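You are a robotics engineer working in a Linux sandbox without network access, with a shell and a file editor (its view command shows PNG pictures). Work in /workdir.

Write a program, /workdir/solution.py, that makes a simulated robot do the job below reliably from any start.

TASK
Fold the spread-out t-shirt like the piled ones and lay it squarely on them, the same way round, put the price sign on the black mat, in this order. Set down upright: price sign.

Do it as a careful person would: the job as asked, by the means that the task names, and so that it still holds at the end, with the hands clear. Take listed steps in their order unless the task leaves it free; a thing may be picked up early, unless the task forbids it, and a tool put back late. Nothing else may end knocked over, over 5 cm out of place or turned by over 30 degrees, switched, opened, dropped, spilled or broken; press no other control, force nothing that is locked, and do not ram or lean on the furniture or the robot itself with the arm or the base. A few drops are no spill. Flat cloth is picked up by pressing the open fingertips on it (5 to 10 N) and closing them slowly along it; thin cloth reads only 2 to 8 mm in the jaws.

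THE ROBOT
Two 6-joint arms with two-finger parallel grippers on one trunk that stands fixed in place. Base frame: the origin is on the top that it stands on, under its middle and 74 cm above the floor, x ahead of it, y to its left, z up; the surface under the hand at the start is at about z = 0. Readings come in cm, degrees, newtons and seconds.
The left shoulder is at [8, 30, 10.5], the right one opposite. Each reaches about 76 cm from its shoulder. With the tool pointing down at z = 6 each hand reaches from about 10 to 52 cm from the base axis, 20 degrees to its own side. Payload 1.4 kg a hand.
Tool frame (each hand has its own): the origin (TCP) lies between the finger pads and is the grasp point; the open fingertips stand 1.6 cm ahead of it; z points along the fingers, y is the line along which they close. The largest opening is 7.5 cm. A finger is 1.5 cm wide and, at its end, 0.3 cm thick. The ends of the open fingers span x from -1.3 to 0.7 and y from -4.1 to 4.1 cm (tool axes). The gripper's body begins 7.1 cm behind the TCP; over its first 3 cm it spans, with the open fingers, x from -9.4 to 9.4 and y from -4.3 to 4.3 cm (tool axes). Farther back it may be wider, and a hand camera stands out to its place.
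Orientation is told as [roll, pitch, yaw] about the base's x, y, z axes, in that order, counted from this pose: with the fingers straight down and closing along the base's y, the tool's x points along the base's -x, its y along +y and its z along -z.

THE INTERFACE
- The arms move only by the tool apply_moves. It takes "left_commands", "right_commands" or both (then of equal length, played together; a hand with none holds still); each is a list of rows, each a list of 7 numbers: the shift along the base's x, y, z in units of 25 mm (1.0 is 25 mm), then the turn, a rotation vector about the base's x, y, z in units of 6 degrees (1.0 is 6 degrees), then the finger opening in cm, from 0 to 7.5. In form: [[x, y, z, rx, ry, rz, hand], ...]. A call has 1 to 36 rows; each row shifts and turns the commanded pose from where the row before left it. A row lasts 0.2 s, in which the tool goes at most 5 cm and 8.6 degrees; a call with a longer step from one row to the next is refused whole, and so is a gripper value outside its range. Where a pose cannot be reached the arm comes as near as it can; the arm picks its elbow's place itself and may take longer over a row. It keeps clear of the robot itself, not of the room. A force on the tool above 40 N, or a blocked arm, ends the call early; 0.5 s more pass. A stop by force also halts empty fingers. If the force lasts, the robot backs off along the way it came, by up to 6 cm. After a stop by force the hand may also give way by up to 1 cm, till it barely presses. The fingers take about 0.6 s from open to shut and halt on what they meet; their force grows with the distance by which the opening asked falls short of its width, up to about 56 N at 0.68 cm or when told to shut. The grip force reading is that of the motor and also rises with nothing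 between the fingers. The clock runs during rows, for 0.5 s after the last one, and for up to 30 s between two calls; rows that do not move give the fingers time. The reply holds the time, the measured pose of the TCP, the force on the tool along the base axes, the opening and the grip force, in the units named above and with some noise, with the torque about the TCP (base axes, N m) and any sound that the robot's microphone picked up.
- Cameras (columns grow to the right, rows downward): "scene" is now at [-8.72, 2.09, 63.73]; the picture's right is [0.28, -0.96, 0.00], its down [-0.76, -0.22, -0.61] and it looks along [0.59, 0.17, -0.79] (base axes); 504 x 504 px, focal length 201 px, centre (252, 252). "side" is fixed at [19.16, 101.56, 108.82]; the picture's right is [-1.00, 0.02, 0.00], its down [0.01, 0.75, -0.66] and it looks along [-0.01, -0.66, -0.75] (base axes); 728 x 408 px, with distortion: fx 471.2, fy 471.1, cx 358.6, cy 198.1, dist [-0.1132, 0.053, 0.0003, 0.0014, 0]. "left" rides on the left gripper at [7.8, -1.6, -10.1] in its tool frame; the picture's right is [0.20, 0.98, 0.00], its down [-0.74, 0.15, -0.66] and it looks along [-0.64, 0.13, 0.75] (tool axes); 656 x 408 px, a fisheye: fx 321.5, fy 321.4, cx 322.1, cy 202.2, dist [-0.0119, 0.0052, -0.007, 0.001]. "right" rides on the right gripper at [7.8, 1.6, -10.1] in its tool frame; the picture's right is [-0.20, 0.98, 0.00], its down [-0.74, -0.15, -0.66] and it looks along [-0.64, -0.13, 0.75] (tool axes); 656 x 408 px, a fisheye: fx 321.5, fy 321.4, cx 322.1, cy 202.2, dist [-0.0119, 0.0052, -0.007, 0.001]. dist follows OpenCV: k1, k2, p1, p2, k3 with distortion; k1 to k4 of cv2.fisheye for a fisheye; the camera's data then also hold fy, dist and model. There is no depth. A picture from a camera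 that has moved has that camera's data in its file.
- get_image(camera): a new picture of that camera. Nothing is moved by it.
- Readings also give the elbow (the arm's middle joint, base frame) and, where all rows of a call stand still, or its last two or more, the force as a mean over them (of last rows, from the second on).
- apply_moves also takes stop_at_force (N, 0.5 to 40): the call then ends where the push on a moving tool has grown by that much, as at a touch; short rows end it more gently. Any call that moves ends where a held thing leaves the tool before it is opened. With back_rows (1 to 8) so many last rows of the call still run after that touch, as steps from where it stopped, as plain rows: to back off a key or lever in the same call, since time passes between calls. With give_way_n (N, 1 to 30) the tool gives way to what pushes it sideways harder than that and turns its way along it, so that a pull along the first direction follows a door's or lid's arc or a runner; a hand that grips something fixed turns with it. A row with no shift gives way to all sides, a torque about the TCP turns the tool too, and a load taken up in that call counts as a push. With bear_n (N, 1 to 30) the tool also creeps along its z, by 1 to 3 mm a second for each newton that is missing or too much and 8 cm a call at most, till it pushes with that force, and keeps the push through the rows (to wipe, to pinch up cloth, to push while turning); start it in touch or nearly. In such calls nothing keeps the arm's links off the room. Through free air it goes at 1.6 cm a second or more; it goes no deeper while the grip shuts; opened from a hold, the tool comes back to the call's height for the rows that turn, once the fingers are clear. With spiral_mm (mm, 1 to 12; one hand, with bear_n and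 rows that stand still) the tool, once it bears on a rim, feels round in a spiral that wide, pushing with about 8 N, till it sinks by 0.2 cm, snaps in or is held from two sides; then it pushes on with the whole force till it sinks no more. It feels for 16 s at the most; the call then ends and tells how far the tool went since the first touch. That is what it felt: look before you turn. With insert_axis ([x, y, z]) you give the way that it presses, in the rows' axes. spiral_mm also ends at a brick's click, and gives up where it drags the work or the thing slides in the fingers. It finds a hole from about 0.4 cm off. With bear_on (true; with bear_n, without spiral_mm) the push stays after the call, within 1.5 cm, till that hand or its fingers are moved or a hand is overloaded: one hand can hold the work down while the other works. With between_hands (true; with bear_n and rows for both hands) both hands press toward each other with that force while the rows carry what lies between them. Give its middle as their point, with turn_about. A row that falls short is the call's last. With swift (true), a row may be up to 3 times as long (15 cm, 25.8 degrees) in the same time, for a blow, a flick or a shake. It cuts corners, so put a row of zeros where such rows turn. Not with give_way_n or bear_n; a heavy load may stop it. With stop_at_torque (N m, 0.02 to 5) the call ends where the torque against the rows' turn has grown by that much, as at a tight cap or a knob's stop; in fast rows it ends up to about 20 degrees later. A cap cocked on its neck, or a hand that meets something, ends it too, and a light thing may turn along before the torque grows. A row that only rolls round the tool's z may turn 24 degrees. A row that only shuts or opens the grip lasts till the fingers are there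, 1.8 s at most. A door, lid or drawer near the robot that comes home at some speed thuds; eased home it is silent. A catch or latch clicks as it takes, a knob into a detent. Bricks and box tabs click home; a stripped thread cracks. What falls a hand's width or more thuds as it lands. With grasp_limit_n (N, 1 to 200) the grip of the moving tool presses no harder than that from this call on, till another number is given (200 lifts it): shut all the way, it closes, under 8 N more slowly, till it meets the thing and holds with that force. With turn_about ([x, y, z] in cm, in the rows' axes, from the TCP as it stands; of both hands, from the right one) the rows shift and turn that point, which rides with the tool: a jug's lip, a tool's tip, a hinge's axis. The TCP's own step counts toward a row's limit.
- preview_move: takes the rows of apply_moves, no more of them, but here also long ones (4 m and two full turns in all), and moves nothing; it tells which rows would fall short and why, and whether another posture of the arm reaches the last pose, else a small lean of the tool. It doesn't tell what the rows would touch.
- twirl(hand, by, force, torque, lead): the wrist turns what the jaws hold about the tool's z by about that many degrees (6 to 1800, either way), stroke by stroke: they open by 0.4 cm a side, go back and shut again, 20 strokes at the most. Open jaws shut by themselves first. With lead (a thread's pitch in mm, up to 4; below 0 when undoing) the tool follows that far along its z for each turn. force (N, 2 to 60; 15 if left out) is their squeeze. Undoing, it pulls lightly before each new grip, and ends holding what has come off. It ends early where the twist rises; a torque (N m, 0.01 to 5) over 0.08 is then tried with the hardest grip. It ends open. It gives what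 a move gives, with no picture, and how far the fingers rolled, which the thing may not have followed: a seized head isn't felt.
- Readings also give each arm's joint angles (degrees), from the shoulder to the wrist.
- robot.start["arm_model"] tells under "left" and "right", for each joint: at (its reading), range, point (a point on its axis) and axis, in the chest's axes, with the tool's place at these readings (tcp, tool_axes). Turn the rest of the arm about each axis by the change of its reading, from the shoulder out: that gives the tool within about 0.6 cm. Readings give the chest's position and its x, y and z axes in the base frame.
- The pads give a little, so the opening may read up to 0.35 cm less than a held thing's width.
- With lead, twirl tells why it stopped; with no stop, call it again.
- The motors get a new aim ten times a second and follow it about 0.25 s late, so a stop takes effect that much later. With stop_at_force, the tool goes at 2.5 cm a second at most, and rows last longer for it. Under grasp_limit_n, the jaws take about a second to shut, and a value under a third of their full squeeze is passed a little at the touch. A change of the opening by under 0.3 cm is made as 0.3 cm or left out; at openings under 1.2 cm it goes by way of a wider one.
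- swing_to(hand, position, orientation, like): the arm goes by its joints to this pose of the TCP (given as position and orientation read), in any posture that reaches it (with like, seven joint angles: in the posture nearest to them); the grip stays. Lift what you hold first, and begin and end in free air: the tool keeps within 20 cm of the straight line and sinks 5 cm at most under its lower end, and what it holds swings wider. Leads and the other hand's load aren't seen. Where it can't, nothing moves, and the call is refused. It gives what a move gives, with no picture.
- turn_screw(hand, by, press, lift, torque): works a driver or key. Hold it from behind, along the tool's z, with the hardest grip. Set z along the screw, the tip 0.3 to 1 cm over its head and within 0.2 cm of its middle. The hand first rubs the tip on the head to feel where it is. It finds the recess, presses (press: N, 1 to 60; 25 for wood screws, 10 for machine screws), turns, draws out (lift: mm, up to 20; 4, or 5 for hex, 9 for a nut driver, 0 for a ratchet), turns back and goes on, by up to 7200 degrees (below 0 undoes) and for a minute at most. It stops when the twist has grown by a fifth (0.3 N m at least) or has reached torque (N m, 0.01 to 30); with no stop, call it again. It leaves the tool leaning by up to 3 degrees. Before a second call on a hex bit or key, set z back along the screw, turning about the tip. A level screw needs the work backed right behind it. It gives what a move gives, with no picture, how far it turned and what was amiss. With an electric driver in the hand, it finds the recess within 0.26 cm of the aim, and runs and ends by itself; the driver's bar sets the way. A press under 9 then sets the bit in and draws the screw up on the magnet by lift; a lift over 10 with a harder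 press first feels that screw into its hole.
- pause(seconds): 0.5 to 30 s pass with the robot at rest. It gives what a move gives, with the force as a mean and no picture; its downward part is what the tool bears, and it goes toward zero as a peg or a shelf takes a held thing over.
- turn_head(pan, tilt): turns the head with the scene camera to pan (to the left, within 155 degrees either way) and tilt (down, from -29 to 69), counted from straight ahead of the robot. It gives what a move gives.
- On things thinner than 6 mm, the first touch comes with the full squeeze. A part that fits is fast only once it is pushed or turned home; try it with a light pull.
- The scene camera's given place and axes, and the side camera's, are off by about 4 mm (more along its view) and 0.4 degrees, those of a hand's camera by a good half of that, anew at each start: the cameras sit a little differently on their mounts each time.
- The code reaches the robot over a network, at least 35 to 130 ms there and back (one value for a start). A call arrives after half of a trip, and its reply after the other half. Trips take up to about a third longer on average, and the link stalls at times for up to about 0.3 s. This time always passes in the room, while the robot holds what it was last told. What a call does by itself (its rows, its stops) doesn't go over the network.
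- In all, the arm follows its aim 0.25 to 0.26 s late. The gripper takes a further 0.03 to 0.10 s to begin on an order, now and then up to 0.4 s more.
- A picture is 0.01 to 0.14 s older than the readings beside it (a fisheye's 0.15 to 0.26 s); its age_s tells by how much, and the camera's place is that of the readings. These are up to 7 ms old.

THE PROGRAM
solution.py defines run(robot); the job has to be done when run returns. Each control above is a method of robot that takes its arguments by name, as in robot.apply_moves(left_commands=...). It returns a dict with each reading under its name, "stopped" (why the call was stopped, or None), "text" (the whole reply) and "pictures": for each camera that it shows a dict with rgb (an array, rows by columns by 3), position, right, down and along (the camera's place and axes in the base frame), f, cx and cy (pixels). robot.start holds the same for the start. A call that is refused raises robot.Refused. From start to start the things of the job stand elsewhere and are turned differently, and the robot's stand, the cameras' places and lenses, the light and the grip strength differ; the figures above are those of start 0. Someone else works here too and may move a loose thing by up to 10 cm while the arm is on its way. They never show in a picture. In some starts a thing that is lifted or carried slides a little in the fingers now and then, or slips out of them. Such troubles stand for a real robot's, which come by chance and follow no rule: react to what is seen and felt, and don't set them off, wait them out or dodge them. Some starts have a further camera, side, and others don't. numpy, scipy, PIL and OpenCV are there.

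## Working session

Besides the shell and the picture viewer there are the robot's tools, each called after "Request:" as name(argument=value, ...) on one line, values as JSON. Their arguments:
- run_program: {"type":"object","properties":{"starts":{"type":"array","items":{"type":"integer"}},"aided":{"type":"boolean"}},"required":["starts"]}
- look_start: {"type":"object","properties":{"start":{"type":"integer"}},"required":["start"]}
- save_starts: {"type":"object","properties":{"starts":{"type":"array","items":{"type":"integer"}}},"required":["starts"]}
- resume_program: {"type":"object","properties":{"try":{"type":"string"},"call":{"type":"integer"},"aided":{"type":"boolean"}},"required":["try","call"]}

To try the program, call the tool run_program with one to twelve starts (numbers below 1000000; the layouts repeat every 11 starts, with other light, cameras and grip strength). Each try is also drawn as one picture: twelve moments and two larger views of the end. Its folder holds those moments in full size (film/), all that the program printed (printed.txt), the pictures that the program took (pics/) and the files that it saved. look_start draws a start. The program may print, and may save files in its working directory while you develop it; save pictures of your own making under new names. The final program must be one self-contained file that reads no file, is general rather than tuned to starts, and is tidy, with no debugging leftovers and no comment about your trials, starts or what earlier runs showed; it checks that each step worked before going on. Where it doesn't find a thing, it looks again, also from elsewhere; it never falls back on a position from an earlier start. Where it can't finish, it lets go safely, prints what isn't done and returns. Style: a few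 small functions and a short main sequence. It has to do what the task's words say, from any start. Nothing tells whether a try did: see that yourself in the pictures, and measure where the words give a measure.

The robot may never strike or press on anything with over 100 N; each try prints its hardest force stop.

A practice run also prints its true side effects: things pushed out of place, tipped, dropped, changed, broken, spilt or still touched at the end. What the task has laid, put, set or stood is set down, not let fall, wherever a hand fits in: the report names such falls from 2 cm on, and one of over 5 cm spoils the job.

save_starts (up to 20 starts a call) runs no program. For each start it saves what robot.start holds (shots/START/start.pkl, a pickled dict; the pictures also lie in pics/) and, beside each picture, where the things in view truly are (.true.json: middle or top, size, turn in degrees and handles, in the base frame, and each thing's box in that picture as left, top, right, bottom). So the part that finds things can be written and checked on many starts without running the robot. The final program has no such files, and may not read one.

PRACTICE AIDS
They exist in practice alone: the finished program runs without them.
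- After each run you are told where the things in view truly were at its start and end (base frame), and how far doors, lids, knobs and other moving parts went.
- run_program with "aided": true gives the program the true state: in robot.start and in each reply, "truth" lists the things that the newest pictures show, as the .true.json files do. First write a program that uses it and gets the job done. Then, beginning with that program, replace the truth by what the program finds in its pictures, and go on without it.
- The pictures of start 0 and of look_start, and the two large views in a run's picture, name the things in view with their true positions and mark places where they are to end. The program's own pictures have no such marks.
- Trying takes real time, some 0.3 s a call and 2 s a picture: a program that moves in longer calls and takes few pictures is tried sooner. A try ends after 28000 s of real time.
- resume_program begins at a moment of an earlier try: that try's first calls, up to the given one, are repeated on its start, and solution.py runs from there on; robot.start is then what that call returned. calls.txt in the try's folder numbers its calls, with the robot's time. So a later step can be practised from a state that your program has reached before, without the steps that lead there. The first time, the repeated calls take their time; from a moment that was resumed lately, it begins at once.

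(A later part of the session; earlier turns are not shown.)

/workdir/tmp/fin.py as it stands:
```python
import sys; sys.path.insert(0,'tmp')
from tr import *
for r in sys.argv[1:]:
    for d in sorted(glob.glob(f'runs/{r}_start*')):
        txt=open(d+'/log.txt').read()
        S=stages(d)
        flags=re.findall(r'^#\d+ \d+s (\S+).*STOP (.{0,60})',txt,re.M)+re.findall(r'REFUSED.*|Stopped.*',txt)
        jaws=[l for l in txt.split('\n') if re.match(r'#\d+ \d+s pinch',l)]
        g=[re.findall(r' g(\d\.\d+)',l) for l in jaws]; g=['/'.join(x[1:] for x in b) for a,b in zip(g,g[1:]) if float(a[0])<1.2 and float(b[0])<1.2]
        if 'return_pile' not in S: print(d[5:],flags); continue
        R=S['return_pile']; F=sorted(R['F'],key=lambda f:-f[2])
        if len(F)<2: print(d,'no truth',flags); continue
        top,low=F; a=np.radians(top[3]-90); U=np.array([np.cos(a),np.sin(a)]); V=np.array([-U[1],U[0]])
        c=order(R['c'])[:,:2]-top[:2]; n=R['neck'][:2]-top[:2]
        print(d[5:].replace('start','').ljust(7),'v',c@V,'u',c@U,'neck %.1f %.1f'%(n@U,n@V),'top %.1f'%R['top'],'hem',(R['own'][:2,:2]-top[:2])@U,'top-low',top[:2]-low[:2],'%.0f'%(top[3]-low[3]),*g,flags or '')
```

Request:
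run_program(starts=[36,47,41,42,19,3,2,5,6,58,25,14], aided=true)

```text
start 36: the program ran to its end; ended at 432 s after 210 calls; force stops 0; side effects: none; picture: runs/038_start36/film.png
truly, at the start (base frame, cm): red t-shirt middle [35.4, 11.7, 0.2], its own corners (two of the hem, then the upper outer ends) [[59.7, -3.3, 0.2], [57.3, 29.9, 0.2], [22.2, 36.0, 0.3], [25.8, -14.3, 0.3]], the middle of its top edge [15.2, 10.2, 0.2], 100% lying open; price sign middle [2.1, -13.1, 3.0], turned -128.0 degrees; black mat top [21.0, 47.0, 0.2], turned 90.0 degrees; folded red t-shirt middle [44.2, 52.2, 3.1], turned 91.0 degrees; folded red t-shirt middle [43.1, 52.9, 1.0], turned 89.0 degrees
truly, at the end (base frame, cm): red t-shirt middle [45.3, 53.6, 5.3], its own corners (two of the hem, then the upper outer ends) [[37.8, 47.9, 5.1], [37.5, 56.5, 5.0], [41.2, 49.3, 5.3], [40.6, 56.6, 5.4]], the middle of its top edge [33.4, 53.7, 4.3], 29% lying open; price sign middle [20.8, 46.8, 3.2], turned 91.0 degrees; black mat top [21.0, 47.0, 0.2], turned 90.0 degrees; folded red t-shirt middle [44.1, 53.2, 3.1], turned 87.0 degrees; folded red t-shirt middle [42.5, 52.4, 1.0], turned 90.0 degrees

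start 47: the program ran to its end; ended at 408 s after 210 calls; force stops 0; side effects: none; picture: runs/038_start47/film.png
truly, at the start (base frame, cm): red t-shirt middle [35.4, 11.7, 0.2], its own corners (two of the hem, then the upper outer ends) [[59.7, -3.3, 0.2], [57.3, 29.9, 0.2], [22.2, 36.0, 0.3], [25.8, -14.3, 0.3]], the middle of its top edge [15.2, 10.2, 0.2], 100% lying open; price sign middle [2.1, -13.1, 3.0], turned -128.0 degrees; black mat top [21.0, 47.0, 0.2], turned 90.0 degrees; folded red t-shirt middle [44.2, 52.2, 3.1], turned 91.0 degrees; folded red t-shirt middle [43.1, 52.9, 1.0], turned 89.0 degrees
truly, at the end (base frame, cm): red t-shirt middle [44.6, 54.2, 5.3], its own corners (two of the hem, then the upper outer ends) [[36.8, 50.2, 4.8], [35.7, 56.2, 5.2], [40.1, 51.0, 5.1], [41.7, 56.8, 5.9]], the middle of its top edge [34.4, 56.7, 3.2], 27% lying open; price sign middle [21.0, 46.4, 3.2], turned 89.0 degrees; black mat top [21.0, 47.0, 0.2], turned 90.0 degrees; folded red t-shirt middle [42.8, 52.7, 1.0], turned 90.0 degrees; folded red t-shirt middle [46.3, 53.7, 3.1], turned 88.0 degrees

start 41: the program ran to its end; ended at 416 s after 225 calls; force stops 0; side effects: none; picture: runs/038_start41/film.png
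truly, at the start (base frame, cm): red t-shirt middle [31.0, 8.1, 0.2], its own corners (two of the hem, then the upper outer ends) [[56.4, -4.9, 0.2], [51.4, 28.0, 0.2], [15.9, 31.4, 0.3], [23.4, -18.5, 0.3]], the middle of its top edge [10.9, 5.1, 0.2], 100% lying open; price sign middle [10.0, -11.1, 3.0], turned 103.0 degrees; black mat top [21.0, 47.0, 0.2], turned 90.0 degrees; folded red t-shirt middle [44.2, 52.2, 3.1], turned 91.0 degrees; folded red t-shirt middle [43.1, 52.9, 1.0], turned 89.0 degrees
truly, at the end (base frame, cm): red t-shirt middle [43.9, 52.1, 5.4], its own corners (two of the hem, then the upper outer ends) [[34.4, 48.9, 5.0], [36.5, 55.1, 5.1], [39.9, 50.1, 5.4], [40.4, 56.8, 5.0]], the middle of its top edge [32.3, 51.3, 3.7], 27% lying open; price sign middle [20.6, 48.5, 3.2], turned -89.0 degrees; black mat top [21.0, 47.0, 0.2], turned 90.0 degrees; folded red t-shirt middle [42.4, 51.3, 1.0], turned 90.0 degrees; folded red t-shirt middle [44.2, 51.5, 3.1], turned 90.0 degrees

start 42: the program ran to its end; ended at 428 s after 259 calls; force stops 0; side effects: none; picture: runs/038_start42/film.png
truly, at the start (base frame, cm): red t-shirt middle [35.3, 10.4, 0.2], its own corners (two of the hem, then the upper outer ends) [[58.7, -5.9, 0.2], [58.1, 27.4, 0.2], [23.4, 35.4, 0.3], [24.3, -15.0, 0.3]], the middle of its top edge [15.0, 10.0, 0.2], 100% lying open; price sign middle [4.0, -15.4, 3.0], turned -16.0 degrees; black mat top [21.0, 47.0, 0.2], turned 90.0 degrees; folded red t-shirt middle [44.2, 52.2, 3.1], turned 91.0 degrees; folded red t-shirt middle [43.1, 52.9, 1.0], turned 89.0 degrees
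truly, at the end (base frame, cm): red t-shirt middle [44.7, 52.3, 5.3], its own corners (two of the hem, then the upper outer ends) [[36.2, 49.7, 5.0], [36.8, 55.3, 5.0], [39.8, 49.2, 5.3], [41.7, 56.1, 5.0]], the middle of its top edge [33.8, 51.8, 2.8], 27% lying open; price sign middle [21.1, 45.9, 3.2], turned 88.0 degrees; black mat top [21.0, 47.0, 0.2], turned 90.0 degrees; folded red t-shirt middle [43.5, 51.4, 1.0], turned 88.0 degrees; folded red t-shirt middle [45.8, 51.6, 3.1], turned 90.0 degrees

start 19: the program ran to its end; ended at 463 s after 228 calls; force stops 0; side effects: none; picture: runs/038_start19/film.png
truly, at the start (base frame, cm): red t-shirt middle [31.0, 8.1, 0.2], its own corners (two of the hem, then the upper outer ends) [[56.4, -4.9, 0.2], [51.4, 28.0, 0.2], [15.9, 31.4, 0.3], [23.4, -18.5, 0.3]], the middle of its top edge [10.9, 5.1, 0.2], 100% lying open; price sign middle [10.0, -11.1, 3.0], turned 103.0 degrees; black mat top [21.0, 47.0, 0.2], turned 90.0 degrees; folded red t-shirt middle [44.2, 52.2, 3.1], turned 91.0 degrees; folded red t-shirt middle [43.1, 52.9, 1.0], turned 89.0 degrees
truly, at the end (base frame, cm): red t-shirt middle [44.8, 53.0, 5.3], its own corners (two of the hem, then the upper outer ends) [[36.1, 49.8, 4.9], [35.8, 55.8, 5.2], [40.6, 51.8, 5.0], [42.6, 54.7, 6.2]], the middle of its top edge [33.2, 54.6, 4.3], 27% lying open; price sign middle [21.1, 47.5, 3.2], turned -91.0 degrees; black mat top [21.0, 47.0, 0.2], turned 90.0 degrees; folded red t-shirt middle [44.1, 52.6, 3.1], turned 87.0 degrees; folded red t-shirt middle [42.9, 52.1, 1.0], turned 89.0 degrees

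start 3: the program ran to its end; ended at 419 s after 224 calls; force stops 0; side effects: none; picture: runs/038_start3/film.png
truly, at the start (base frame, cm): red t-shirt middle [35.4, 11.7, 0.2], its own corners (two of the hem, then the upper outer ends) [[59.7, -3.3, 0.2], [57.3, 29.9, 0.2], [22.2, 36.0, 0.3], [25.8, -14.3, 0.3]], the middle of its top edge [15.2, 10.2, 0.2], 100% lying open; price sign middle [2.1, -13.1, 3.0], turned -128.0 degrees; black mat top [21.0, 47.0, 0.2], turned 90.0 degrees; folded red t-shirt middle [44.2, 52.2, 3.1], turned 91.0 degrees; folded red t-shirt middle [43.1, 52.9, 1.0], turned 89.0 degrees
truly, at the end (base frame, cm): red t-shirt middle [44.3, 52.7, 5.3], its own corners (two of the hem, then the upper outer ends) [[35.0, 48.4, 5.1], [35.1, 55.3, 5.2], [39.9, 48.6, 5.4], [39.4, 57.5, 5.2]], the middle of its top edge [33.1, 52.7, 4.3], 27% lying open; price sign middle [20.5, 45.0, 3.2], turned 89.0 degrees; black mat top [21.0, 47.0, 0.2], turned 90.0 degrees; folded red t-shirt middle [44.1, 51.7, 3.1], turned 91.0 degrees; folded red t-shirt middle [42.7, 51.2, 1.0], turned 89.0 degrees

start 2: the program ran to its end; ended at 447 s after 230 calls; force stops 0; side effects: none; picture: runs/038_start2/film.png
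truly, at the start (base frame, cm): red t-shirt middle [31.8, 7.8, 0.2], its own corners (two of the hem, then the upper outer ends) [[55.8, -7.6, 0.2], [54.0, 25.6, 0.2], [19.0, 32.4, 0.3], [21.6, -18.0, 0.3]], the middle of its top edge [11.5, 6.7, 0.2], 100% lying open; price sign middle [10.7, -14.0, 3.0], turned -60.0 degrees; black mat top [21.0, 47.0, 0.2], turned 90.0 degrees; folded red t-shirt middle [44.2, 52.2, 3.1], turned 91.0 degrees; folded red t-shirt middle [43.1, 52.9, 1.0], turned 89.0 degrees
truly, at the end (base frame, cm): red t-shirt middle [44.4, 53.8, 5.3], its own corners (two of the hem, then the upper outer ends) [[34.5, 50.3, 4.8], [36.1, 56.6, 5.1], [38.8, 49.9, 5.4], [40.6, 58.2, 5.0]], the middle of its top edge [32.9, 54.6, 4.3], 28% lying open; price sign middle [20.5, 48.0, 3.2], turned 91.0 degrees; black mat top [21.0, 47.0, 0.2], turned 90.0 degrees; folded red t-shirt middle [44.0, 52.5, 3.1], turned 89.0 degrees; folded red t-shirt middle [42.9, 52.4, 1.0], turned 90.0 degrees

start 5: the program ran to its end; ended at 444 s after 223 calls; force stops 0; side effects: none; picture: runs/038_start5/film.png
truly, at the start (base frame, cm): red t-shirt middle [31.8, 12.5, 0.2], its own corners (two of the hem, then the upper outer ends) [[55.5, -3.4, 0.2], [54.4, 29.8, 0.2], [19.5, 37.3, 0.3], [21.1, -13.1, 0.3]], the middle of its top edge [11.5, 11.8, 0.2], 100% lying open; price sign middle [1.6, -12.9, 3.0], turned -110.0 degrees; black mat top [21.0, 47.0, 0.2], turned 90.0 degrees; folded red t-shirt middle [44.2, 52.2, 3.1], turned 91.0 degrees; folded red t-shirt middle [43.1, 52.9, 1.0], turned 89.0 degrees
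truly, at the end (base frame, cm): red t-shirt middle [44.2, 54.3, 5.2], its own corners (two of the hem, then the upper outer ends) [[35.0, 48.5, 5.2], [34.7, 58.4, 5.1], [39.4, 50.7, 5.1], [39.9, 58.9, 5.2]], the middle of its top edge [32.9, 54.5, 4.3], 30% lying open; price sign middle [20.5, 46.7, 3.2], turned 89.0 degrees; black mat top [21.0, 47.0, 0.2], turned 90.0 degrees; folded red t-shirt middle [43.6, 54.3, 3.1], turned 84.0 degrees; folded red t-shirt middle [42.8, 53.1, 1.0], turned 89.0 degrees

start 6: the program ran to its end; ended at 439 s after 282 calls; force stops 0; side effects: none; picture: runs/038_start6/film.png
truly, at the start (base frame, cm): red t-shirt middle [34.2, 5.0, 0.2], its own corners (two of the hem, then the upper outer ends) [[57.8, -11.1, 0.2], [56.9, 22.2, 0.2], [22.1, 29.9, 0.3], [23.4, -20.5, 0.3]], the middle of its top edge [13.9, 4.5, 0.2], 100% lying open; price sign middle [1.7, -17.4, 3.0], turned -119.0 degrees; black mat top [21.0, 47.0, 0.2], turned 90.0 degrees; folded red t-shirt middle [44.2, 52.2, 3.1], turned 91.0 degrees; folded red t-shirt middle [43.1, 52.9, 1.0], turned 89.0 degrees
truly, at the end (base frame, cm): red t-shirt middle [44.7, 53.7, 5.3], its own corners (two of the hem, then the upper outer ends) [[35.1, 50.0, 4.8], [36.4, 56.5, 5.1], [40.4, 50.9, 5.3], [42.4, 57.1, 5.0]], the middle of its top edge [33.3, 52.9, 4.2], 28% lying open; price sign middle [20.9, 47.3, 3.2], turned 90.0 degrees; black mat top [21.0, 47.0, 0.2], turned 90.0 degrees; folded red t-shirt middle [42.9, 52.3, 1.0], turned 91.0 degrees; folded red t-shirt middle [44.7, 52.5, 3.1], turned 92.0 degrees

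start 58: the program ran to its end; ended at 397 s after 211 calls; force stops 0; side effects: none; picture: runs/038_start58/film.png
truly, at the start (base frame, cm): red t-shirt middle [35.4, 11.7, 0.2], its own corners (two of the hem, then the upper outer ends) [[59.7, -3.3, 0.2], [57.3, 29.9, 0.2], [22.2, 36.0, 0.3], [25.8, -14.3, 0.3]], the middle of its top edge [15.2, 10.2, 0.2], 100% lying open; price sign middle [2.1, -13.1, 3.0], turned -128.0 degrees; black mat top [21.0, 47.0, 0.2], turned 90.0 degrees; folded red t-shirt middle [44.2, 52.2, 3.1], turned 91.0 degrees; folded red t-shirt middle [43.1, 52.9, 1.0], turned 89.0 degrees
truly, at the end (base frame, cm): red t-shirt middle [44.4, 53.7, 5.2], its own corners (two of the hem, then the upper outer ends) [[35.7, 48.3, 4.9], [35.6, 57.5, 5.1], [39.6, 49.7, 5.1], [40.4, 57.4, 5.5]], the middle of its top edge [33.0, 55.1, 4.3], 29% lying open; price sign middle [22.7, 46.4, 3.2], turned 88.0 degrees; black mat top [21.0, 47.0, 0.2], turned 90.0 degrees; folded red t-shirt middle [44.0, 52.9, 3.1], turned 90.0 degrees; folded red t-shirt middle [42.6, 51.8, 1.0], turned 89.0 degrees

start 25: the program ran to its end; ended at 447 s after 222 calls; force stops 0; side effects: none; picture: runs/038_start25/film.png
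truly, at the start (base frame, cm): red t-shirt middle [35.4, 11.7, 0.2], its own corners (two of the hem, then the upper outer ends) [[59.7, -3.3, 0.2], [57.3, 29.9, 0.2], [22.2, 36.0, 0.3], [25.8, -14.3, 0.3]], the middle of its top edge [15.2, 10.2, 0.2], 100% lying open; price sign middle [2.1, -13.1, 3.0], turned -128.0 degrees; black mat top [21.0, 47.0, 0.2], turned 90.0 degrees; folded red t-shirt middle [44.2, 52.2, 3.1], turned 91.0 degrees; folded red t-shirt middle [43.1, 52.9, 1.0], turned 89.0 degrees
truly, at the end (base frame, cm): red t-shirt middle [45.2, 53.4, 5.3], its own corners (two of the hem, then the upper outer ends) [[37.3, 48.0, 4.8], [36.3, 56.3, 5.4], [41.7, 49.9, 5.0], [40.8, 58.3, 5.1]], the middle of its top edge [33.5, 53.7, 4.3], 28% lying open; price sign middle [20.4, 45.9, 3.2], turned 90.0 degrees; black mat top [21.0, 47.0, 0.2], turned 90.0 degrees; folded red t-shirt middle [43.7, 53.8, 3.1], turned 88.0 degrees; folded red t-shirt middle [42.0, 52.3, 1.0], turned 90.0 degrees

start 14: the program ran to its end; ended at 449 s after 209 calls; force stops 0; side effects: none; picture: runs/038_start14/film.png
truly, at the start (base frame, cm): red t-shirt middle [35.4, 11.7, 0.2], its own corners (two of the hem, then the upper outer ends) [[59.7, -3.3, 0.2], [57.3, 29.9, 0.2], [22.2, 36.0, 0.3], [25.8, -14.3, 0.3]], the middle of its top edge [15.2, 10.2, 0.2], 100% lying open; price sign middle [2.1, -13.1, 3.0], turned -128.0 degrees; black mat top [21.0, 47.0, 0.2], turned 90.0 degrees; folded red t-shirt middle [44.2, 52.2, 3.1], turned 91.0 degrees; folded red t-shirt middle [43.1, 52.9, 1.0], turned 89.0 degrees
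truly, at the end (base frame, cm): red t-shirt middle [44.9, 52.7, 5.3], its own corners (two of the hem, then the upper outer ends) [[35.8, 48.5, 5.1], [35.7, 54.7, 5.2], [40.7, 49.4, 5.3], [41.1, 58.0, 5.1]], the middle of its top edge [33.5, 52.7, 4.3], 27% lying open; price sign middle [20.7, 46.0, 3.2], turned 89.0 degrees; black mat top [21.0, 47.0, 0.2], turned 90.0 degrees; folded red t-shirt middle [44.2, 51.9, 3.1], turned 91.0 degrees; folded red t-shirt middle [42.9, 51.7, 1.0], turned 89.0 degrees
```

```bash
cd /workdir; cp main.py tmp/main_038.py; python3 tmp/fin.py 038; cat tmp/cu.py; cat tmp/sh.py; python3 tmp/cu.py 038 "[36,47,41,42,19,3]"
```

```text
038_14  v [-8.5 10.6 -7.7  9.2] u [-9.2 -9.9 10.2 10.1] neck -10.7 1.0 top 7.4 hem [-8.5 -8.4] top-low [1.3 0.2] 2 .30/.47 .45/.35 .70/.75 .62/.82 
038_19  v [-9.  10.1 -8.2  9. ] u [ -8.9 -10.5  10.3  10.1] neck -11.0 1.4 top 7.3 hem [-7.8 -8.5] top-low [1.2 0.5] -2 .27/.36 .31/.36 .63/.61 .78/.85 
038_2   v [-7.6 11.9 -6.6  9.4] u [-10.   -8.9  10.1  10.8] neck -11.1 1.9 top 7.5 hem [-9.5 -8. ] top-low [1.1 0.1] -1 .30/.33 .30/.30 .49/.69 [('pinch<pinch_across<stack', 'stopped in row 6 (left hand): the held thing left the tool; ')]
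038_25  v [-9.3  8.4 -6.9  9.2] u [ -8.3 -10.1  11.6  10.1] neck -10.2 -0.5 top 8.1 hem [-6.2 -7.5] top-low [1.7 1.5] -2 .41/.41 .44/.34 .65/.71 [('pinch<pinch_across<stack', 'stopped in row 5 (right hand): the held thing left the tool;')]
038_3   v [-8.8 10.5 -7.6  9.2] u [ -9.1 -10.3  10.3  10. ] neck -11.0 1.2 top 7.2 hem [-9.2 -8.9] top-low [1.4 0.5] 2 .51/.45 .42/.27 .48/.69 .60/.63 
038_36  v [-10.4   8.8  -7.    9.7] u [ -8.  -11.1  12.4  10.2] neck -10.7 -0.1 top 7.7 hem [-6.  -6.8] top-low [1.6 0.8] -3 .41/.59 .41/.37 .63/.67 .67/.67 
038_41  v [-8.   9.1 -7.8  8.8] u [-11.3 -11.4   9.2   9.7] neck -11.9 -0.2 top 7.4 hem [-9.8 -7.7] top-low [1.8 0.2] 0 .29/.52 .29/.35 .46/.70 .58/.70 
038_42  v [-8.8  9.5 -7.9  9.4] u [-11.1 -12.    8.8   8.5] neck -12.0 0.2 top 7.5 hem [-9.6 -9. ] top-low [2.3 0.2] 2 .30/.46 .30/.57 .65/.72 [('pinch<pinch_across<stack', 'stopped in row 6 (right hand): the held thing left the tool;'), ('take_sign<move_sign', 'None time_s: 363.3 left_position: [16.25, 57.51, 16.75] left')]
038_47  v [-8.  10.5 -8.1  8.1] u [-12.  -12.5   7.5   8.4] neck -12.0 2.6 top 7.3 hem [ -9.4 -10.7] top-low [3.5 1. ] -2 .30/.46 .30/.34 .49/.57 .68/.80 
038_5   v [-10.5   9.4  -7.5  10.1] u [ -8.6 -10.5  11.5   9.2] neck -10.7 -0.9 top 7.1 hem [-7.9 -9.3] top-low [0.8 1.2] -5 .45/.48 .45/.48 .66/.81 .75/.75 [('slide<bring', 'stopped in row 21 (left hand): the arm was blocked (arm near')]
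038_58  v [-8.5 11.  -7.6  9.6] u [ -9.5 -10.3  10.8  10. ] neck -11.0 2.2 top 7.2 hem [-8.3 -8.4] top-low [1.4 1.1] 1 .28/.32 .28/.48 .76/.56 [('pinch<pinch_across<stack', 'stopped in row 6 (right hand): the held thing left the tool;')]
038_6   v [-7.8 10.3 -7.6  9.6] u [-10.2 -10.9   9.8  10. ] neck -11.4 0.8 top 7.5 hem [-9.7 -8.2] top-low [1.8 0.2] 1 .29/.46 .27/.48 .71/.76 .64/.71 
import sys,glob,cv2,numpy as np
run=sys.argv[1]; rows=[]
for s in eval(sys.argv[2]):
    d=f'runs/{run}_start{s}'
    ps=[p for p in sorted(glob.glob(d+'/pics/*.png')) if not p.split('/')[-1].startswith('000') and 'scene' not in p]
    n=-1; sel=[]; who=''
    for l in open(d+'/log.txt'):
        if l.startswith('#') and ' pic ' in l and 'scene' not in l:
            n+=1
            if 'close_up' in who: sel.append(ps[n])
        elif l.startswith('#') and ' pic ' not in l: who=l.split()[2]
    r=[cv2.resize(cv2.imread(p)[130:370,170:470][::-1,::-1],None,fx=1.15,fy=1.15,interpolation=cv2.INTER_CUBIC) for p in sel[:2]]
    for im in r: cv2.putText(im,str(s),(5,20),0,.7,(0,255,255),2)
    rows.append(np.hstack(r))
cv2.imwrite("tmp/z.png",np.vstack([np.hstack(rows[i:i+2]) for i in range(0,len(rows),2)]))
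import sys; sys.path.insert(0,'.')
from tools import *
import seq
run=sys.argv[1]; rows=[]
S=5.5
for s in eval(sys.argv[2]):
    L=seq.looks(f'runs/{run}_start{s}')
    def pick(w,i=-1):
        p=[p for p,x in L if x==w]; return loadpic(p[i]) if p else None
    col=[]
    for w,z,x in (('bring',.8,(5,55)),('tuck_hem',1.5,(6,38)),('fetch_pile',3,(34,60)),('stack',5.5,(32,62))):
        c=pick(w)
        im=ortho(c,z=z,x=x,y=(-5,26),s=S,grid=False) if c else np.zeros((int((x[1]-x[0])*S),int(31*S),3),'u1')
        cv2.putText(im,str(s),(3,14),0,.45,(0,0,0),1); col.append(im)
    rows.append(np.vstack(col))
cv2.imwrite('tmp/z.png',np.hstack(rows))
```

View /workdir/tmp/z.png

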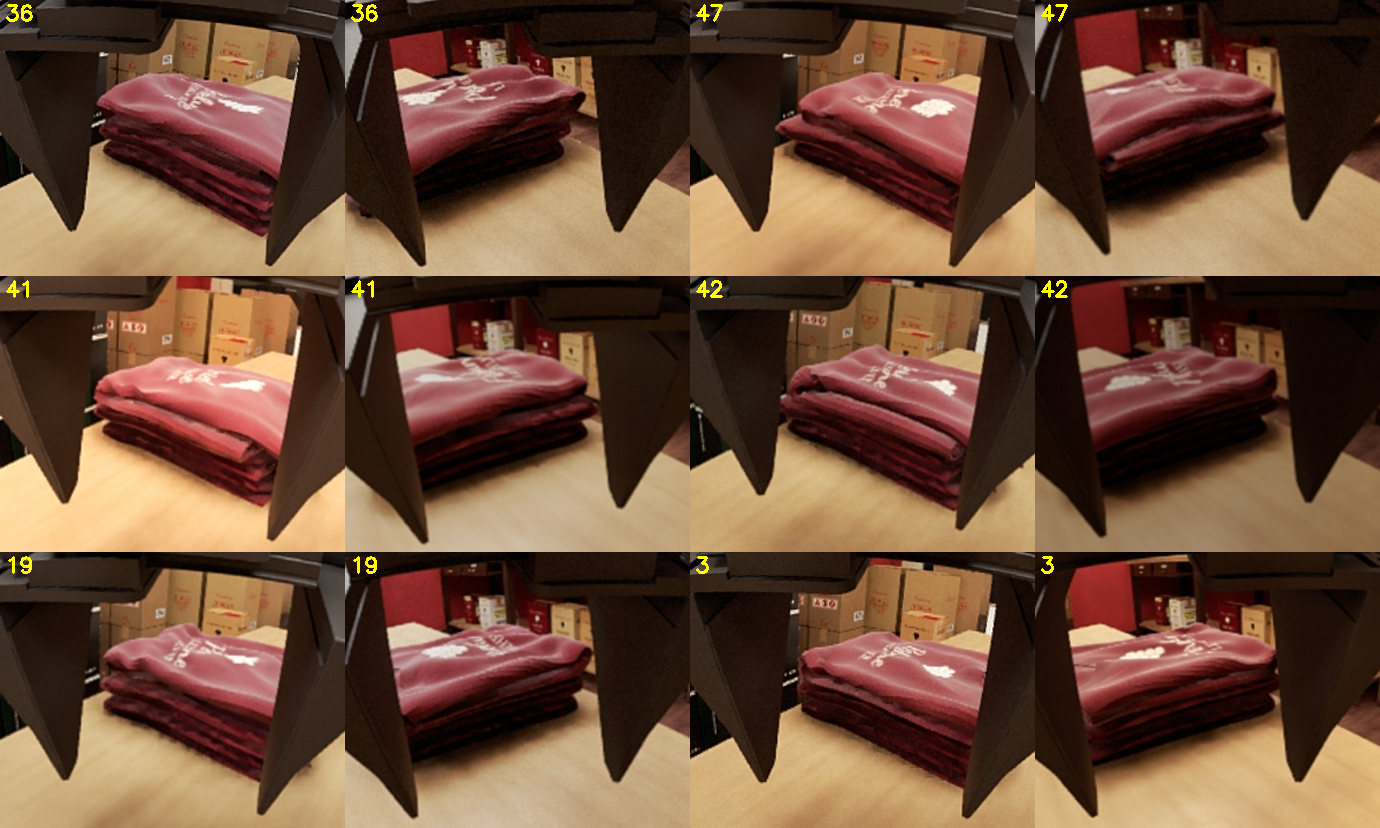

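```bash
cd /workdir && cat tmp/tr.py | head -50; for s in 47 42 2 36; do echo == $s; grep -E "SEEN the pile|T fold|T shirt|s (stack|pinch_across<stack)" runs/038_start$s/log.txt | tail -26 | cut -c1-210 ; done
```

```text
import sys,re,glob,numpy as np
np.set_printoptions(precision=1,suppress=True,linewidth=200)
def stages(d):
    who='';T=None;out={};F=[]
    for l in open(d+'/log.txt'):
        if l.startswith('#') and 'rest' not in l and ' pic ' not in l: who=l.split()[2].split('<')[-1]
        if ' pic scene' in l: F=[]
        if 'T shirt' in l:
            n=np.array(re.findall(r'-?\d+\.\d+',l),float); T=dict(c=n[:12].reshape(4,3),top=n[12],own=n[13:25].reshape(4,3),neck=n[25:28])
        if 'T folded' in l: F.append(np.array(re.findall(r'-?\d+\.\d+',l),float))
        m=re.search(r'SEEN the (shirt|pile) \(?<\[ *(\S+) +(\S+) *\] a=(\S+) (\S+)x(\S+)>',l)
        if m and (m[1]=='shirt' or who!='tuck_hem'): out[who]=dict(T,seen=np.array(m.groups()[1:],float),F=F)
    return out
def lat(p,seen):
    a=np.radians(seen[2]); return (p[...,:2]-seen[:2])@[-np.sin(a),np.cos(a)]
def order(c):
    c=c[np.argsort(c[:,0])]; n,f=c[:2],c[2:]; return np.r_[n[np.argsort(n[:,1])],f[np.argsort(f[:,1])]]
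if __name__=='__main__':
  for r in sys.argv[1:]:
    for d in sorted(glob.glob(f'runs/{r}_start*')):
        S=stages(d)
        if 'stack' not in S: continue
        st=S['bring']['seen']; pl=S['fetch_pile']['seen']
        print(d[5:].replace('start','').ljust(7),'strip',lat(order(S['bring']['c']),st),'%.1f'%lat(S['bring']['neck'],st),'pack',lat(order(S['tuck_hem']['c']),st),'%.1f'%lat(S['tuck_hem']['neck'],st),
              'pile a%.1f v%.1f'%(pl[2]-st[2],lat(pl,st)),'stack',lat(order(S['stack']['c']),pl),'%.1f'%lat(S['stack']['neck'],pl))
== 47
    T folded [43.1, 52.9, 1.0] 89.0 0
    T shirt [[50.0, 0.8, 0.8], [50.3, 19.1, 1.2], [8.2, 19.8, 1.9], [8.8, 3.7, 1.7]] 2.3 own [[50.3, 6.3, 0.2], [49.8, 11.9, 0.2], [16.0, 8.3, 0.5], [18.5, 13.4, 0.1]] neck [7.8, 12.3, 0.2]
    T folded [44.2, 52.2, 3.1] 91.0 0
    T folded [43.1, 52.9, 1.0] 89.0 0
    T shirt [[31.0, 2.5, 1.3], [31.7, 19.2, 2.2], [10.4, 20.4, 1.6], [10.5, 2.8, 0.1]] 4.0 own [[27.8, 6.0, 0.1], [28.8, 11.4, 0.1], [17.3, 7.6, 0.5], [20.1, 12.9, 0.1]] neck [9.6, 12.7, 0.2]
    T folded [44.2, 52.2, 3.1] 91.0 0
    T folded [43.1, 52.9, 1.0] 89.0 0
    T shirt [[31.0, 2.5, 1.3], [31.7, 19.2, 2.2], [10.4, 20.4, 1.6], [10.5, 2.8, 0.1]] 4.0 own [[27.8, 6.0, 0.1], [28.8, 11.4, 0.1], [17.3, 7.6, 0.5], [20.1, 12.9, 0.1]] neck [9.6, 12.7, 0.2]
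    T folded [44.2, 52.2, 3.1] 91.0 0
    T folded [43.1, 52.9, 1.0] 89.0 0
  SEEN the pile <[44.8 52. ] a=2.4 22.9x17.6>
    T shirt [[31.0, 2.5, 1.3], [31.7, 19.2, 2.2], [10.4, 20.4, 1.6], [10.5, 2.8, 0.1]] 4.0 own [[27.8, 6.0, 0.1], [28.8, 11.4, 0.1], [17.3, 7.6, 0.5], [20.1, 12.9, 0.1]] neck [9.6, 12.7, 0.2]
  SEEN the pile <[47.3  9.7] a=-2.8 22.6x17.3>
#128 249s stack<stack |l [49.6 15.9  7.9] k1 t32 F[-8 -1 -2] g0.65 |r [48.   3.2  7.7] k-7 t25 F[-4 -3  0] g0.76
#129 250s stack<stack |l [56.  15.7  7. ] k3 t32 F[-12   0  -4] g0.65 |r [55.2  3.   6.1] k-15 t34 F[-7 -4  1] g0.76
    T shirt [[37.6, 0.9, 4.8], [56.9, 1.3, 6.5], [57.4, 17.2, 5.7], [36.6, 19.3, 5.2]] 7.4 own [[39.9, 5.1, 4.8], [38.4, 11.4, 5.1], [43.2, 6.2, 5.1], [44.5, 12.1, 5.9]] neck [36.8, 11.5, 3.6]
  SEEN the pile (<[48.5  9.2] a=-0.8 22.9x17.6>, np.float64(0.990422192777153))
    T shirt [[57.2, 14.7, 6.7], [59.2, 30.7, 5.5], [38.5, 34.6, 4.9], [37.8, 16.2, 4.7]] 7.4 own [[40.6, 20.2, 4.8], [39.7, 26.2, 5.1], [44.0, 20.8, 5.1], [45.8, 26.5, 5.9]] neck [38.3, 26.7, 3.3]
  SEEN the pile (<[49.  22.5] a=0.4 22.9x17.6>, np.float64(1.7604004492653136))
    T shirt [[53.5, 45.3, 5.8], [55.0, 61.5, 5.4], [34.2, 64.6, 4.5], [34.0, 46.1, 4.7]] 7.3 own [[36.8, 50.2, 4.8], [35.7, 56.2, 5.2], [40.1, 51.0, 5.1], [41.7, 56.8, 5.9]] neck [34.4, 56.7, 3.2]
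    T folded [42.8, 52.7, 1.0] 90.0 0
    T folded [46.3, 53.7, 3.1] 88.0 0
  SEEN the pile (<[45.5 52.5] a=0.4 22.9x17.6>, np.float64(1.4620374962363236))
    T shirt [[53.5, 45.3, 5.8], [55.0, 61.5, 5.4], [34.2, 64.6, 4.5], [34.0, 46.1, 4.7]] 7.3 own [[36.8, 50.2, 4.8], [35.7, 56.2, 5.2], [40.1, 51.0, 5.1], [41.7, 56.8, 5.9]] neck [34.4, 56.7, 3.2]
    T shirt [[53.5, 45.3, 5.8], [55.0, 61.5, 5.4], [34.2, 64.6, 4.5], [34.0, 46.1, 4.7]] 7.3 own [[36.8, 50.2, 4.8], [35.7, 56.2, 5.2], [40.1, 51.0, 5.1], [41.7, 56.8, 5.9]] neck [34.4, 56.7, 3.2]
    T shirt [[53.5, 45.3, 5.8], [55.0, 61.5, 5.4], [34.2, 64.6, 4.5], [34.0, 46.1, 4.7]] 7.3 own [[36.8, 50.2, 4.8], [35.7, 56.2, 5.2], [40.1, 51.0, 5.1], [41.7, 56.8, 5.9]] neck [34.4, 56.7, 3.2]
== 42
    T shirt [[52.2, 0.1, 0.9], [52.2, 18.6, 1.2], [10.8, 19.7, 1.7], [10.4, 4.0, 1.7]] 2.6 own [[52.5, 5.7, 0.2], [52.1, 11.3, 0.2], [17.0, 9.1, 0.4], [21.3, 14.0, 0.1]] neck [10.2, 11.3, 0.2]
    T folded [44.2, 52.2, 3.1] 91.0 0
    T folded [43.1, 52.9, 1.0] 89.0 0
    T shirt [[11.7, 3.0, 1.6], [33.1, 1.5, 2.3], [33.4, 18.3, 2.3], [12.7, 19.7, 0.8]] 4.8 own [[30.0, 8.0, 0.1], [29.1, 13.3, 0.1], [18.6, 8.0, 0.5], [22.9, 14.0, 0.1]] neck [11.4, 10.7, 0.2]
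    T folded [44.2, 52.2, 3.1] 91.0 0
    T folded [43.1, 52.9, 1.0] 89.0 0
    T shirt [[11.7, 3.0, 1.6], [33.1, 1.5, 2.3], [33.4, 18.3, 2.3], [12.7, 19.7, 0.8]] 4.8 own [[30.0, 8.0, 0.1], [29.1, 13.3, 0.1], [18.6, 8.0, 0.5], [22.9, 14.0, 0.1]] neck [11.4, 10.7, 0.2]
    T folded [44.2, 52.2, 3.1] 91.0 0
    T folded [43.1, 52.9, 1.0] 89.0 0
  SEEN the pile <[42.  52.3] a=2.4 22.4x17.5>
    T shirt [[11.7, 3.0, 1.6], [33.1, 1.5, 2.3], [33.4, 18.3, 2.3], [12.7, 19.7, 0.8]] 4.8 own [[30.0, 8.0, 0.1], [29.1, 13.3, 0.1], [18.6, 8.0, 0.5], [22.9, 14.0, 0.1]] neck [11.4, 10.7, 0.2]
  SEEN the pile <[47.3  9.4] a=-2.2 22.2x17.4>
#130 243s stack<stack |l [49.6 15.4  8. ] k1 t32 F[-10   1  -3] g0.65 |r [48.1  2.8  8.1] k-7 t25 F[-10  -6  -4] g0.84
#131 244s stack<stack |l [55.3 15.6  7. ] k6 t34 F[-13   0  -2] g0.65 |r [55.1  2.9  6.4] k-15 t34 F[-9 -4 -2] g0.80
    T shirt [[38.4, -0.7, 4.8], [58.3, 0.1, 5.2], [58.2, 17.2, 5.1], [37.5, 17.7, 4.5]] 7.4 own [[39.9, 6.2, 5.0], [40.5, 12.1, 5.0], [43.6, 5.7, 5.3], [45.4, 12.7, 5.0]] neck [37.3, 8.2, 3.3]
  SEEN the pile (<[47.5  9. ] a=-0.2 22.4x17.5>, np.float64(0.7678905119854633))
    T shirt [[58.8, 12.9, 5.3], [60.0, 30.1, 5.0], [39.5, 32.0, 4.4], [38.9, 14.0, 5.0]] 7.5 own [[41.1, 20.7, 5.0], [42.1, 26.0, 5.0], [44.7, 19.8, 5.3], [47.0, 26.3, 5.0]] neck [38.8, 22.8, 2.9]
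  SEEN the pile (<[48.2 22. ] a=-3.6 22.4x17.5>, np.float64(0.6463701633976697))
    T shirt [[34.7, 42.8, 4.9], [54.6, 43.7, 5.3], [54.3, 61.0, 5.0], [33.8, 61.1, 4.0]] 7.5 own [[36.2, 49.7, 5.0], [36.8, 55.3, 5.0], [39.8, 49.2, 5.3], [41.7, 56.1, 5.0]] neck [33.8, 51.8, 2.8]
    T folded [43.5, 51.4, 1.0] 88.0 0
    T folded [45.8, 51.6, 3.1] 90.0 0
  SEEN the pile (<[43.  51.2] a=0.4 22.4x17.5>, np.float64(0.513734705894004))
    T shirt [[34.7, 42.8, 4.9], [54.6, 43.7, 5.3], [54.3, 61.0, 5.0], [33.8, 61.1, 4.0]] 7.5 own [[36.2, 49.7, 5.0], [36.8, 55.3, 5.0], [39.8, 49.2, 5.3], [41.7, 56.1, 5.0]] neck [33.8, 51.8, 2.8]
    T shirt [[34.7, 42.8, 4.9], [54.6, 43.7, 5.3], [54.3, 61.0, 5.0], [33.8, 61.1, 4.0]] 7.5 own [[36.2, 49.7, 5.0], [36.8, 55.3, 5.0], [39.8, 49.2, 5.3], [41.7, 56.1, 5.0]] neck [33.8, 51.8, 2.8]
    T shirt [[34.7, 42.8, 4.9], [54.6, 43.7, 5.3], [54.3, 61.0, 5.0], [33.8, 61.1, 4.0]] 7.5 own [[36.2, 49.7, 5.0], [36.8, 55.3, 5.0], [39.8, 49.2, 5.3], [41.7, 56.1, 5.0]] neck [33.8, 51.8, 2.8]
    T shirt [[34.7, 42.8, 4.9], [54.6, 43.7, 5.3], [54.3, 61.0, 5.0], [33.8, 61.1, 4.0]] 7.5 own [[36.2, 49.7, 5.0], [36.8, 55.3, 5.0], [39.8, 49.2, 5.3], [41.7, 56.1, 5.0]] neck [33.8, 51.8, 2.8]
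== 2
    T folded [43.1, 52.9, 1.0] 89.0 0
    T shirt [[9.8, 3.4, 0.9], [51.9, 2.4, 1.1], [51.2, 20.0, 1.4], [10.7, 20.3, 0.3]] 2.6 own [[52.1, 7.9, 0.2], [51.2, 13.3, 0.2], [16.5, 8.0, 0.5], [21.3, 15.9, 0.1]] neck [9.1, 11.0, 0.2]
    T folded [44.2, 52.2, 3.1] 91.0 0
    T folded [43.1, 52.9, 1.0] 89.0 0
    T shirt [[31.4, 2.7, 2.6], [32.1, 19.8, 2.1], [12.6, 21.2, 0.3], [11.7, 3.0, 0.9]] 4.7 own [[29.7, 9.0, 0.1], [28.9, 14.0, 0.1], [18.0, 7.3, 0.5], [22.4, 15.2, 0.1]] neck [10.9, 11.5, 0.2]
    T folded [44.2, 52.2, 3.1] 91.0 0
    T folded [43.1, 52.9, 1.0] 89.0 0
    T shirt [[31.4, 2.7, 2.6], [32.1, 19.8, 2.1], [12.6, 21.2, 0.3], [11.7, 3.0, 0.9]] 4.7 own [[29.7, 9.0, 0.1], [28.9, 14.0, 0.1], [18.0, 7.3, 0.5], [22.4, 15.2, 0.1]] neck [10.9, 11.5, 0.2]
    T folded [44.2, 52.2, 3.1] 91.0 0
    T folded [43.1, 52.9, 1.0] 89.0 0
  SEEN the pile <[43.4 51.1] a=1.9 21.6x17.1>
    T shirt [[31.4, 2.7, 2.6], [32.1, 19.8, 2.1], [12.6, 21.2, 0.3], [11.7, 3.0, 0.9]] 4.7 own [[29.7, 9.0, 0.1], [28.9, 14.0, 0.1], [18.0, 7.3, 0.5], [22.4, 15.2, 0.1]] neck [10.9, 11.5, 0.2]
  SEEN the pile <[46.4  9.8] a=-1.5 21.0x17.0>
#150 302s stack<stack |l [48.1 15.5  8. ] k0 t32 F[-9  0 -3] g0.66 |r [47.2  3.5  8.6] k-7 t26 F[-3 -1  0] g0.63
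#151 303s stack<stack |l [54.3 15.6  7. ] k2 t32 F[-6 -1 -1] g0.66 |r [53.5  3.7  7. ] k-14 t33 F[-13  -7  -3] g0.63
    T shirt [[56.7, 3.1, 6.2], [57.8, 18.8, 6.0], [38.3, 22.2, 5.0], [36.8, 2.4, 6.2]] 7.5 own [[37.2, 7.9, 4.9], [38.9, 14.2, 5.1], [41.5, 7.3, 5.4], [43.4, 15.6, 5.0]] neck [35.9, 12.1, 4.3]
  SEEN the pile (<[46.2 10.2] a=-1.5 21.6x17.1>, np.float64(0.8039182596225718))
    T shirt [[57.4, 15.3, 6.2], [59.3, 31.1, 6.0], [39.9, 35.2, 4.9], [37.4, 15.9, 6.6]] 7.6 own [[38.2, 21.1, 4.7], [40.2, 27.2, 5.1], [42.5, 20.2, 5.4], [44.7, 28.5, 5.0]] neck [36.9, 25.3, 4.3]
  SEEN the pile (<[47.2 22.2] a=-0.1 21.6x17.1>, np.float64(1.6662022932557043))
    T shirt [[54.0, 45.7, 6.2], [55.0, 61.7, 5.8], [35.3, 64.6, 4.5], [33.9, 45.1, 6.3]] 7.5 own [[34.5, 50.3, 4.8], [36.1, 56.6, 5.1], [38.8, 49.9, 5.4], [40.6, 58.2, 5.0]] neck [32.9, 54.6, 4.3]
    T folded [44.0, 52.5, 3.1] 89.0 0
    T folded [42.9, 52.4, 1.0] 90.0 0
  SEEN the pile (<[43.8 51.5] a=-0.1 21.6x17.1>, np.float64(1.1626071814141223))
    T shirt [[54.0, 45.7, 6.2], [55.0, 61.7, 5.8], [35.3, 64.6, 4.5], [33.9, 45.1, 6.3]] 7.5 own [[34.5, 50.3, 4.8], [36.1, 56.6, 5.1], [38.8, 49.9, 5.4], [40.6, 58.2, 5.0]] neck [32.9, 54.6, 4.3]
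    T shirt [[54.0, 45.7, 6.2], [55.0, 61.7, 5.8], [35.3, 64.6, 4.5], [33.9, 45.1, 6.3]] 7.5 own [[34.5, 50.3, 4.8], [36.1, 56.6, 5.1], [38.8, 49.9, 5.4], [40.6, 58.2, 5.0]] neck [32.9, 54.6, 4.3]
    T shirt [[54.0, 45.7, 6.2], [55.0, 61.7, 5.8], [35.3, 64.6, 4.5], [33.9, 45.1, 6.3]] 7.5 own [[34.5, 50.3, 4.8], [36.1, 56.6, 5.1], [38.8, 49.9, 5.4], [40.6, 58.2, 5.0]] neck [32.9, 54.6, 4.3]
== 36
    T folded [43.1, 52.9, 1.0] 89.0 0
    T shirt [[50.5, 0.4, 0.7], [50.3, 17.7, 2.2], [9.7, 20.7, 0.1], [9.4, 3.4, 1.8]] 2.5 own [[50.6, 5.0, 0.2], [50.2, 11.5, 0.7], [16.6, 8.5, 0.5], [19.1, 14.6, 0.1]] neck [8.5, 11.7, 0.2]
    T folded [44.2, 52.2, 3.1] 91.0 0
    T folded [43.1, 52.9, 1.0] 89.0 0
    T shirt [[32.0, 2.2, 1.6], [31.9, 19.1, 3.1], [11.8, 21.5, 1.0], [10.3, 4.2, 1.8]] 4.6 own [[29.0, 5.4, 0.1], [29.3, 14.1, 0.1], [18.1, 8.2, 0.5], [21.0, 14.7, 0.1]] neck [10.1, 12.8, 0.2]
    T folded [44.2, 52.2, 3.1] 91.0 0
    T folded [43.1, 52.9, 1.0] 89.0 0
    T shirt [[32.0, 2.2, 1.6], [31.9, 19.1, 3.1], [11.8, 21.5, 1.0], [10.3, 4.2, 1.8]] 4.6 own [[29.0, 5.4, 0.1], [29.3, 14.1, 0.1], [18.1, 8.2, 0.5], [21.0, 14.7, 0.1]] neck [10.1, 12.8, 0.2]
    T folded [44.2, 52.2, 3.1] 91.0 0
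    T folded [43.1, 52.9, 1.0] 89.0 0
  SEEN the pile <[44.9 53.7] a=2.2 23.1x18.1>
    T shirt [[32.0, 2.2, 1.6], [31.9, 19.1, 3.1], [11.8, 21.5, 1.0], [10.3, 4.2, 1.8]] 4.6 own [[29.0, 5.4, 0.1], [29.3, 14.1, 0.1], [18.1, 8.2, 0.5], [21.0, 14.7, 0.1]] neck [10.1, 12.8, 0.2]
  SEEN the pile <[48.6  9.7] a=-2.9 23.3x17.7>
#129 279s stack<stack |l [51.2 16.2  8. ] k1 t32 F[-9  0 -2] g0.67 |r [49.8  3.1  7.5] k-8 t26 F[-8 -7 -4] g0.67
#130 280s stack<stack |l [57.3 15.8  7.2] k5 t33 F[-11   2  -3] g0.67 |r [57.   3.2  7. ] k-17 t36 F[-4 -2  1] g0.67
    T shirt [[39.5, -1.8, 4.9], [59.9, 1.2, 6.0], [58.4, 17.4, 5.8], [37.1, 17.7, 4.8]] 7.9 own [[41.5, 3.3, 5.1], [41.1, 11.6, 5.0], [44.9, 4.5, 5.3], [44.3, 11.7, 5.4]] neck [37.1, 8.7, 4.3]
  SEEN the pile (<[49.  9.] a=1.1 23.1x18.1>, np.float64(1.280615121342958))
    T shirt [[39.9, 13.4, 4.4], [60.5, 13.9, 5.8], [60.6, 30.6, 5.7], [39.4, 32.7, 4.8]] 7.8 own [[42.4, 17.9, 5.1], [42.8, 26.3, 4.9], [45.9, 18.9, 5.3], [46.0, 26.1, 5.4]] neck [38.5, 23.9, 4.3]
  SEEN the pile (<[50.2 22.8] a=-3.8 23.1x18.1>, np.float64(1.119037768890914))
    T shirt [[35.6, 43.2, 4.7], [56.1, 45.6, 5.9], [54.8, 62.4, 5.6], [33.5, 62.6, 4.7]] 7.7 own [[37.8, 47.9, 5.1], [37.5, 56.5, 5.0], [41.2, 49.3, 5.3], [40.6, 56.6, 5.4]] neck [33.4, 53.7, 4.3]
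    T folded [42.5, 52.4, 1.0] 90.0 0
    T folded [44.1, 53.2, 3.1] 87.0 0
  SEEN the pile (<[45.2 54. ] a=0.2 23.1x18.1>, np.float64(0.9322641484290131))
    T shirt [[35.6, 43.2, 4.7], [56.1, 45.6, 5.9], [54.8, 62.4, 5.6], [33.5, 62.6, 4.7]] 7.7 own [[37.8, 47.9, 5.1], [37.5, 56.5, 5.0], [41.2, 49.3, 5.3], [40.6, 56.6, 5.4]] neck [33.4, 53.7, 4.3]
    T shirt [[35.6, 43.2, 4.7], [56.1, 45.6, 5.9], [54.8, 62.4, 5.6], [33.5, 62.6, 4.7]] 7.7 own [[37.8, 47.9, 5.1], [37.5, 56.5, 5.0], [41.2, 49.3, 5.3], [40.6, 56.6, 5.4]] neck [33.4, 53.7, 4.3]
    T shirt [[35.6, 43.2, 4.7], [56.1, 45.6, 5.9], [54.8, 62.4, 5.6], [33.5, 62.6, 4.7]] 7.7 own [[37.8, 47.9, 5.1], [37.5, 56.5, 5.0], [41.2, 49.3, 5.3], [40.6, 56.6, 5.4]] neck [33.4, 53.7, 4.3]
```

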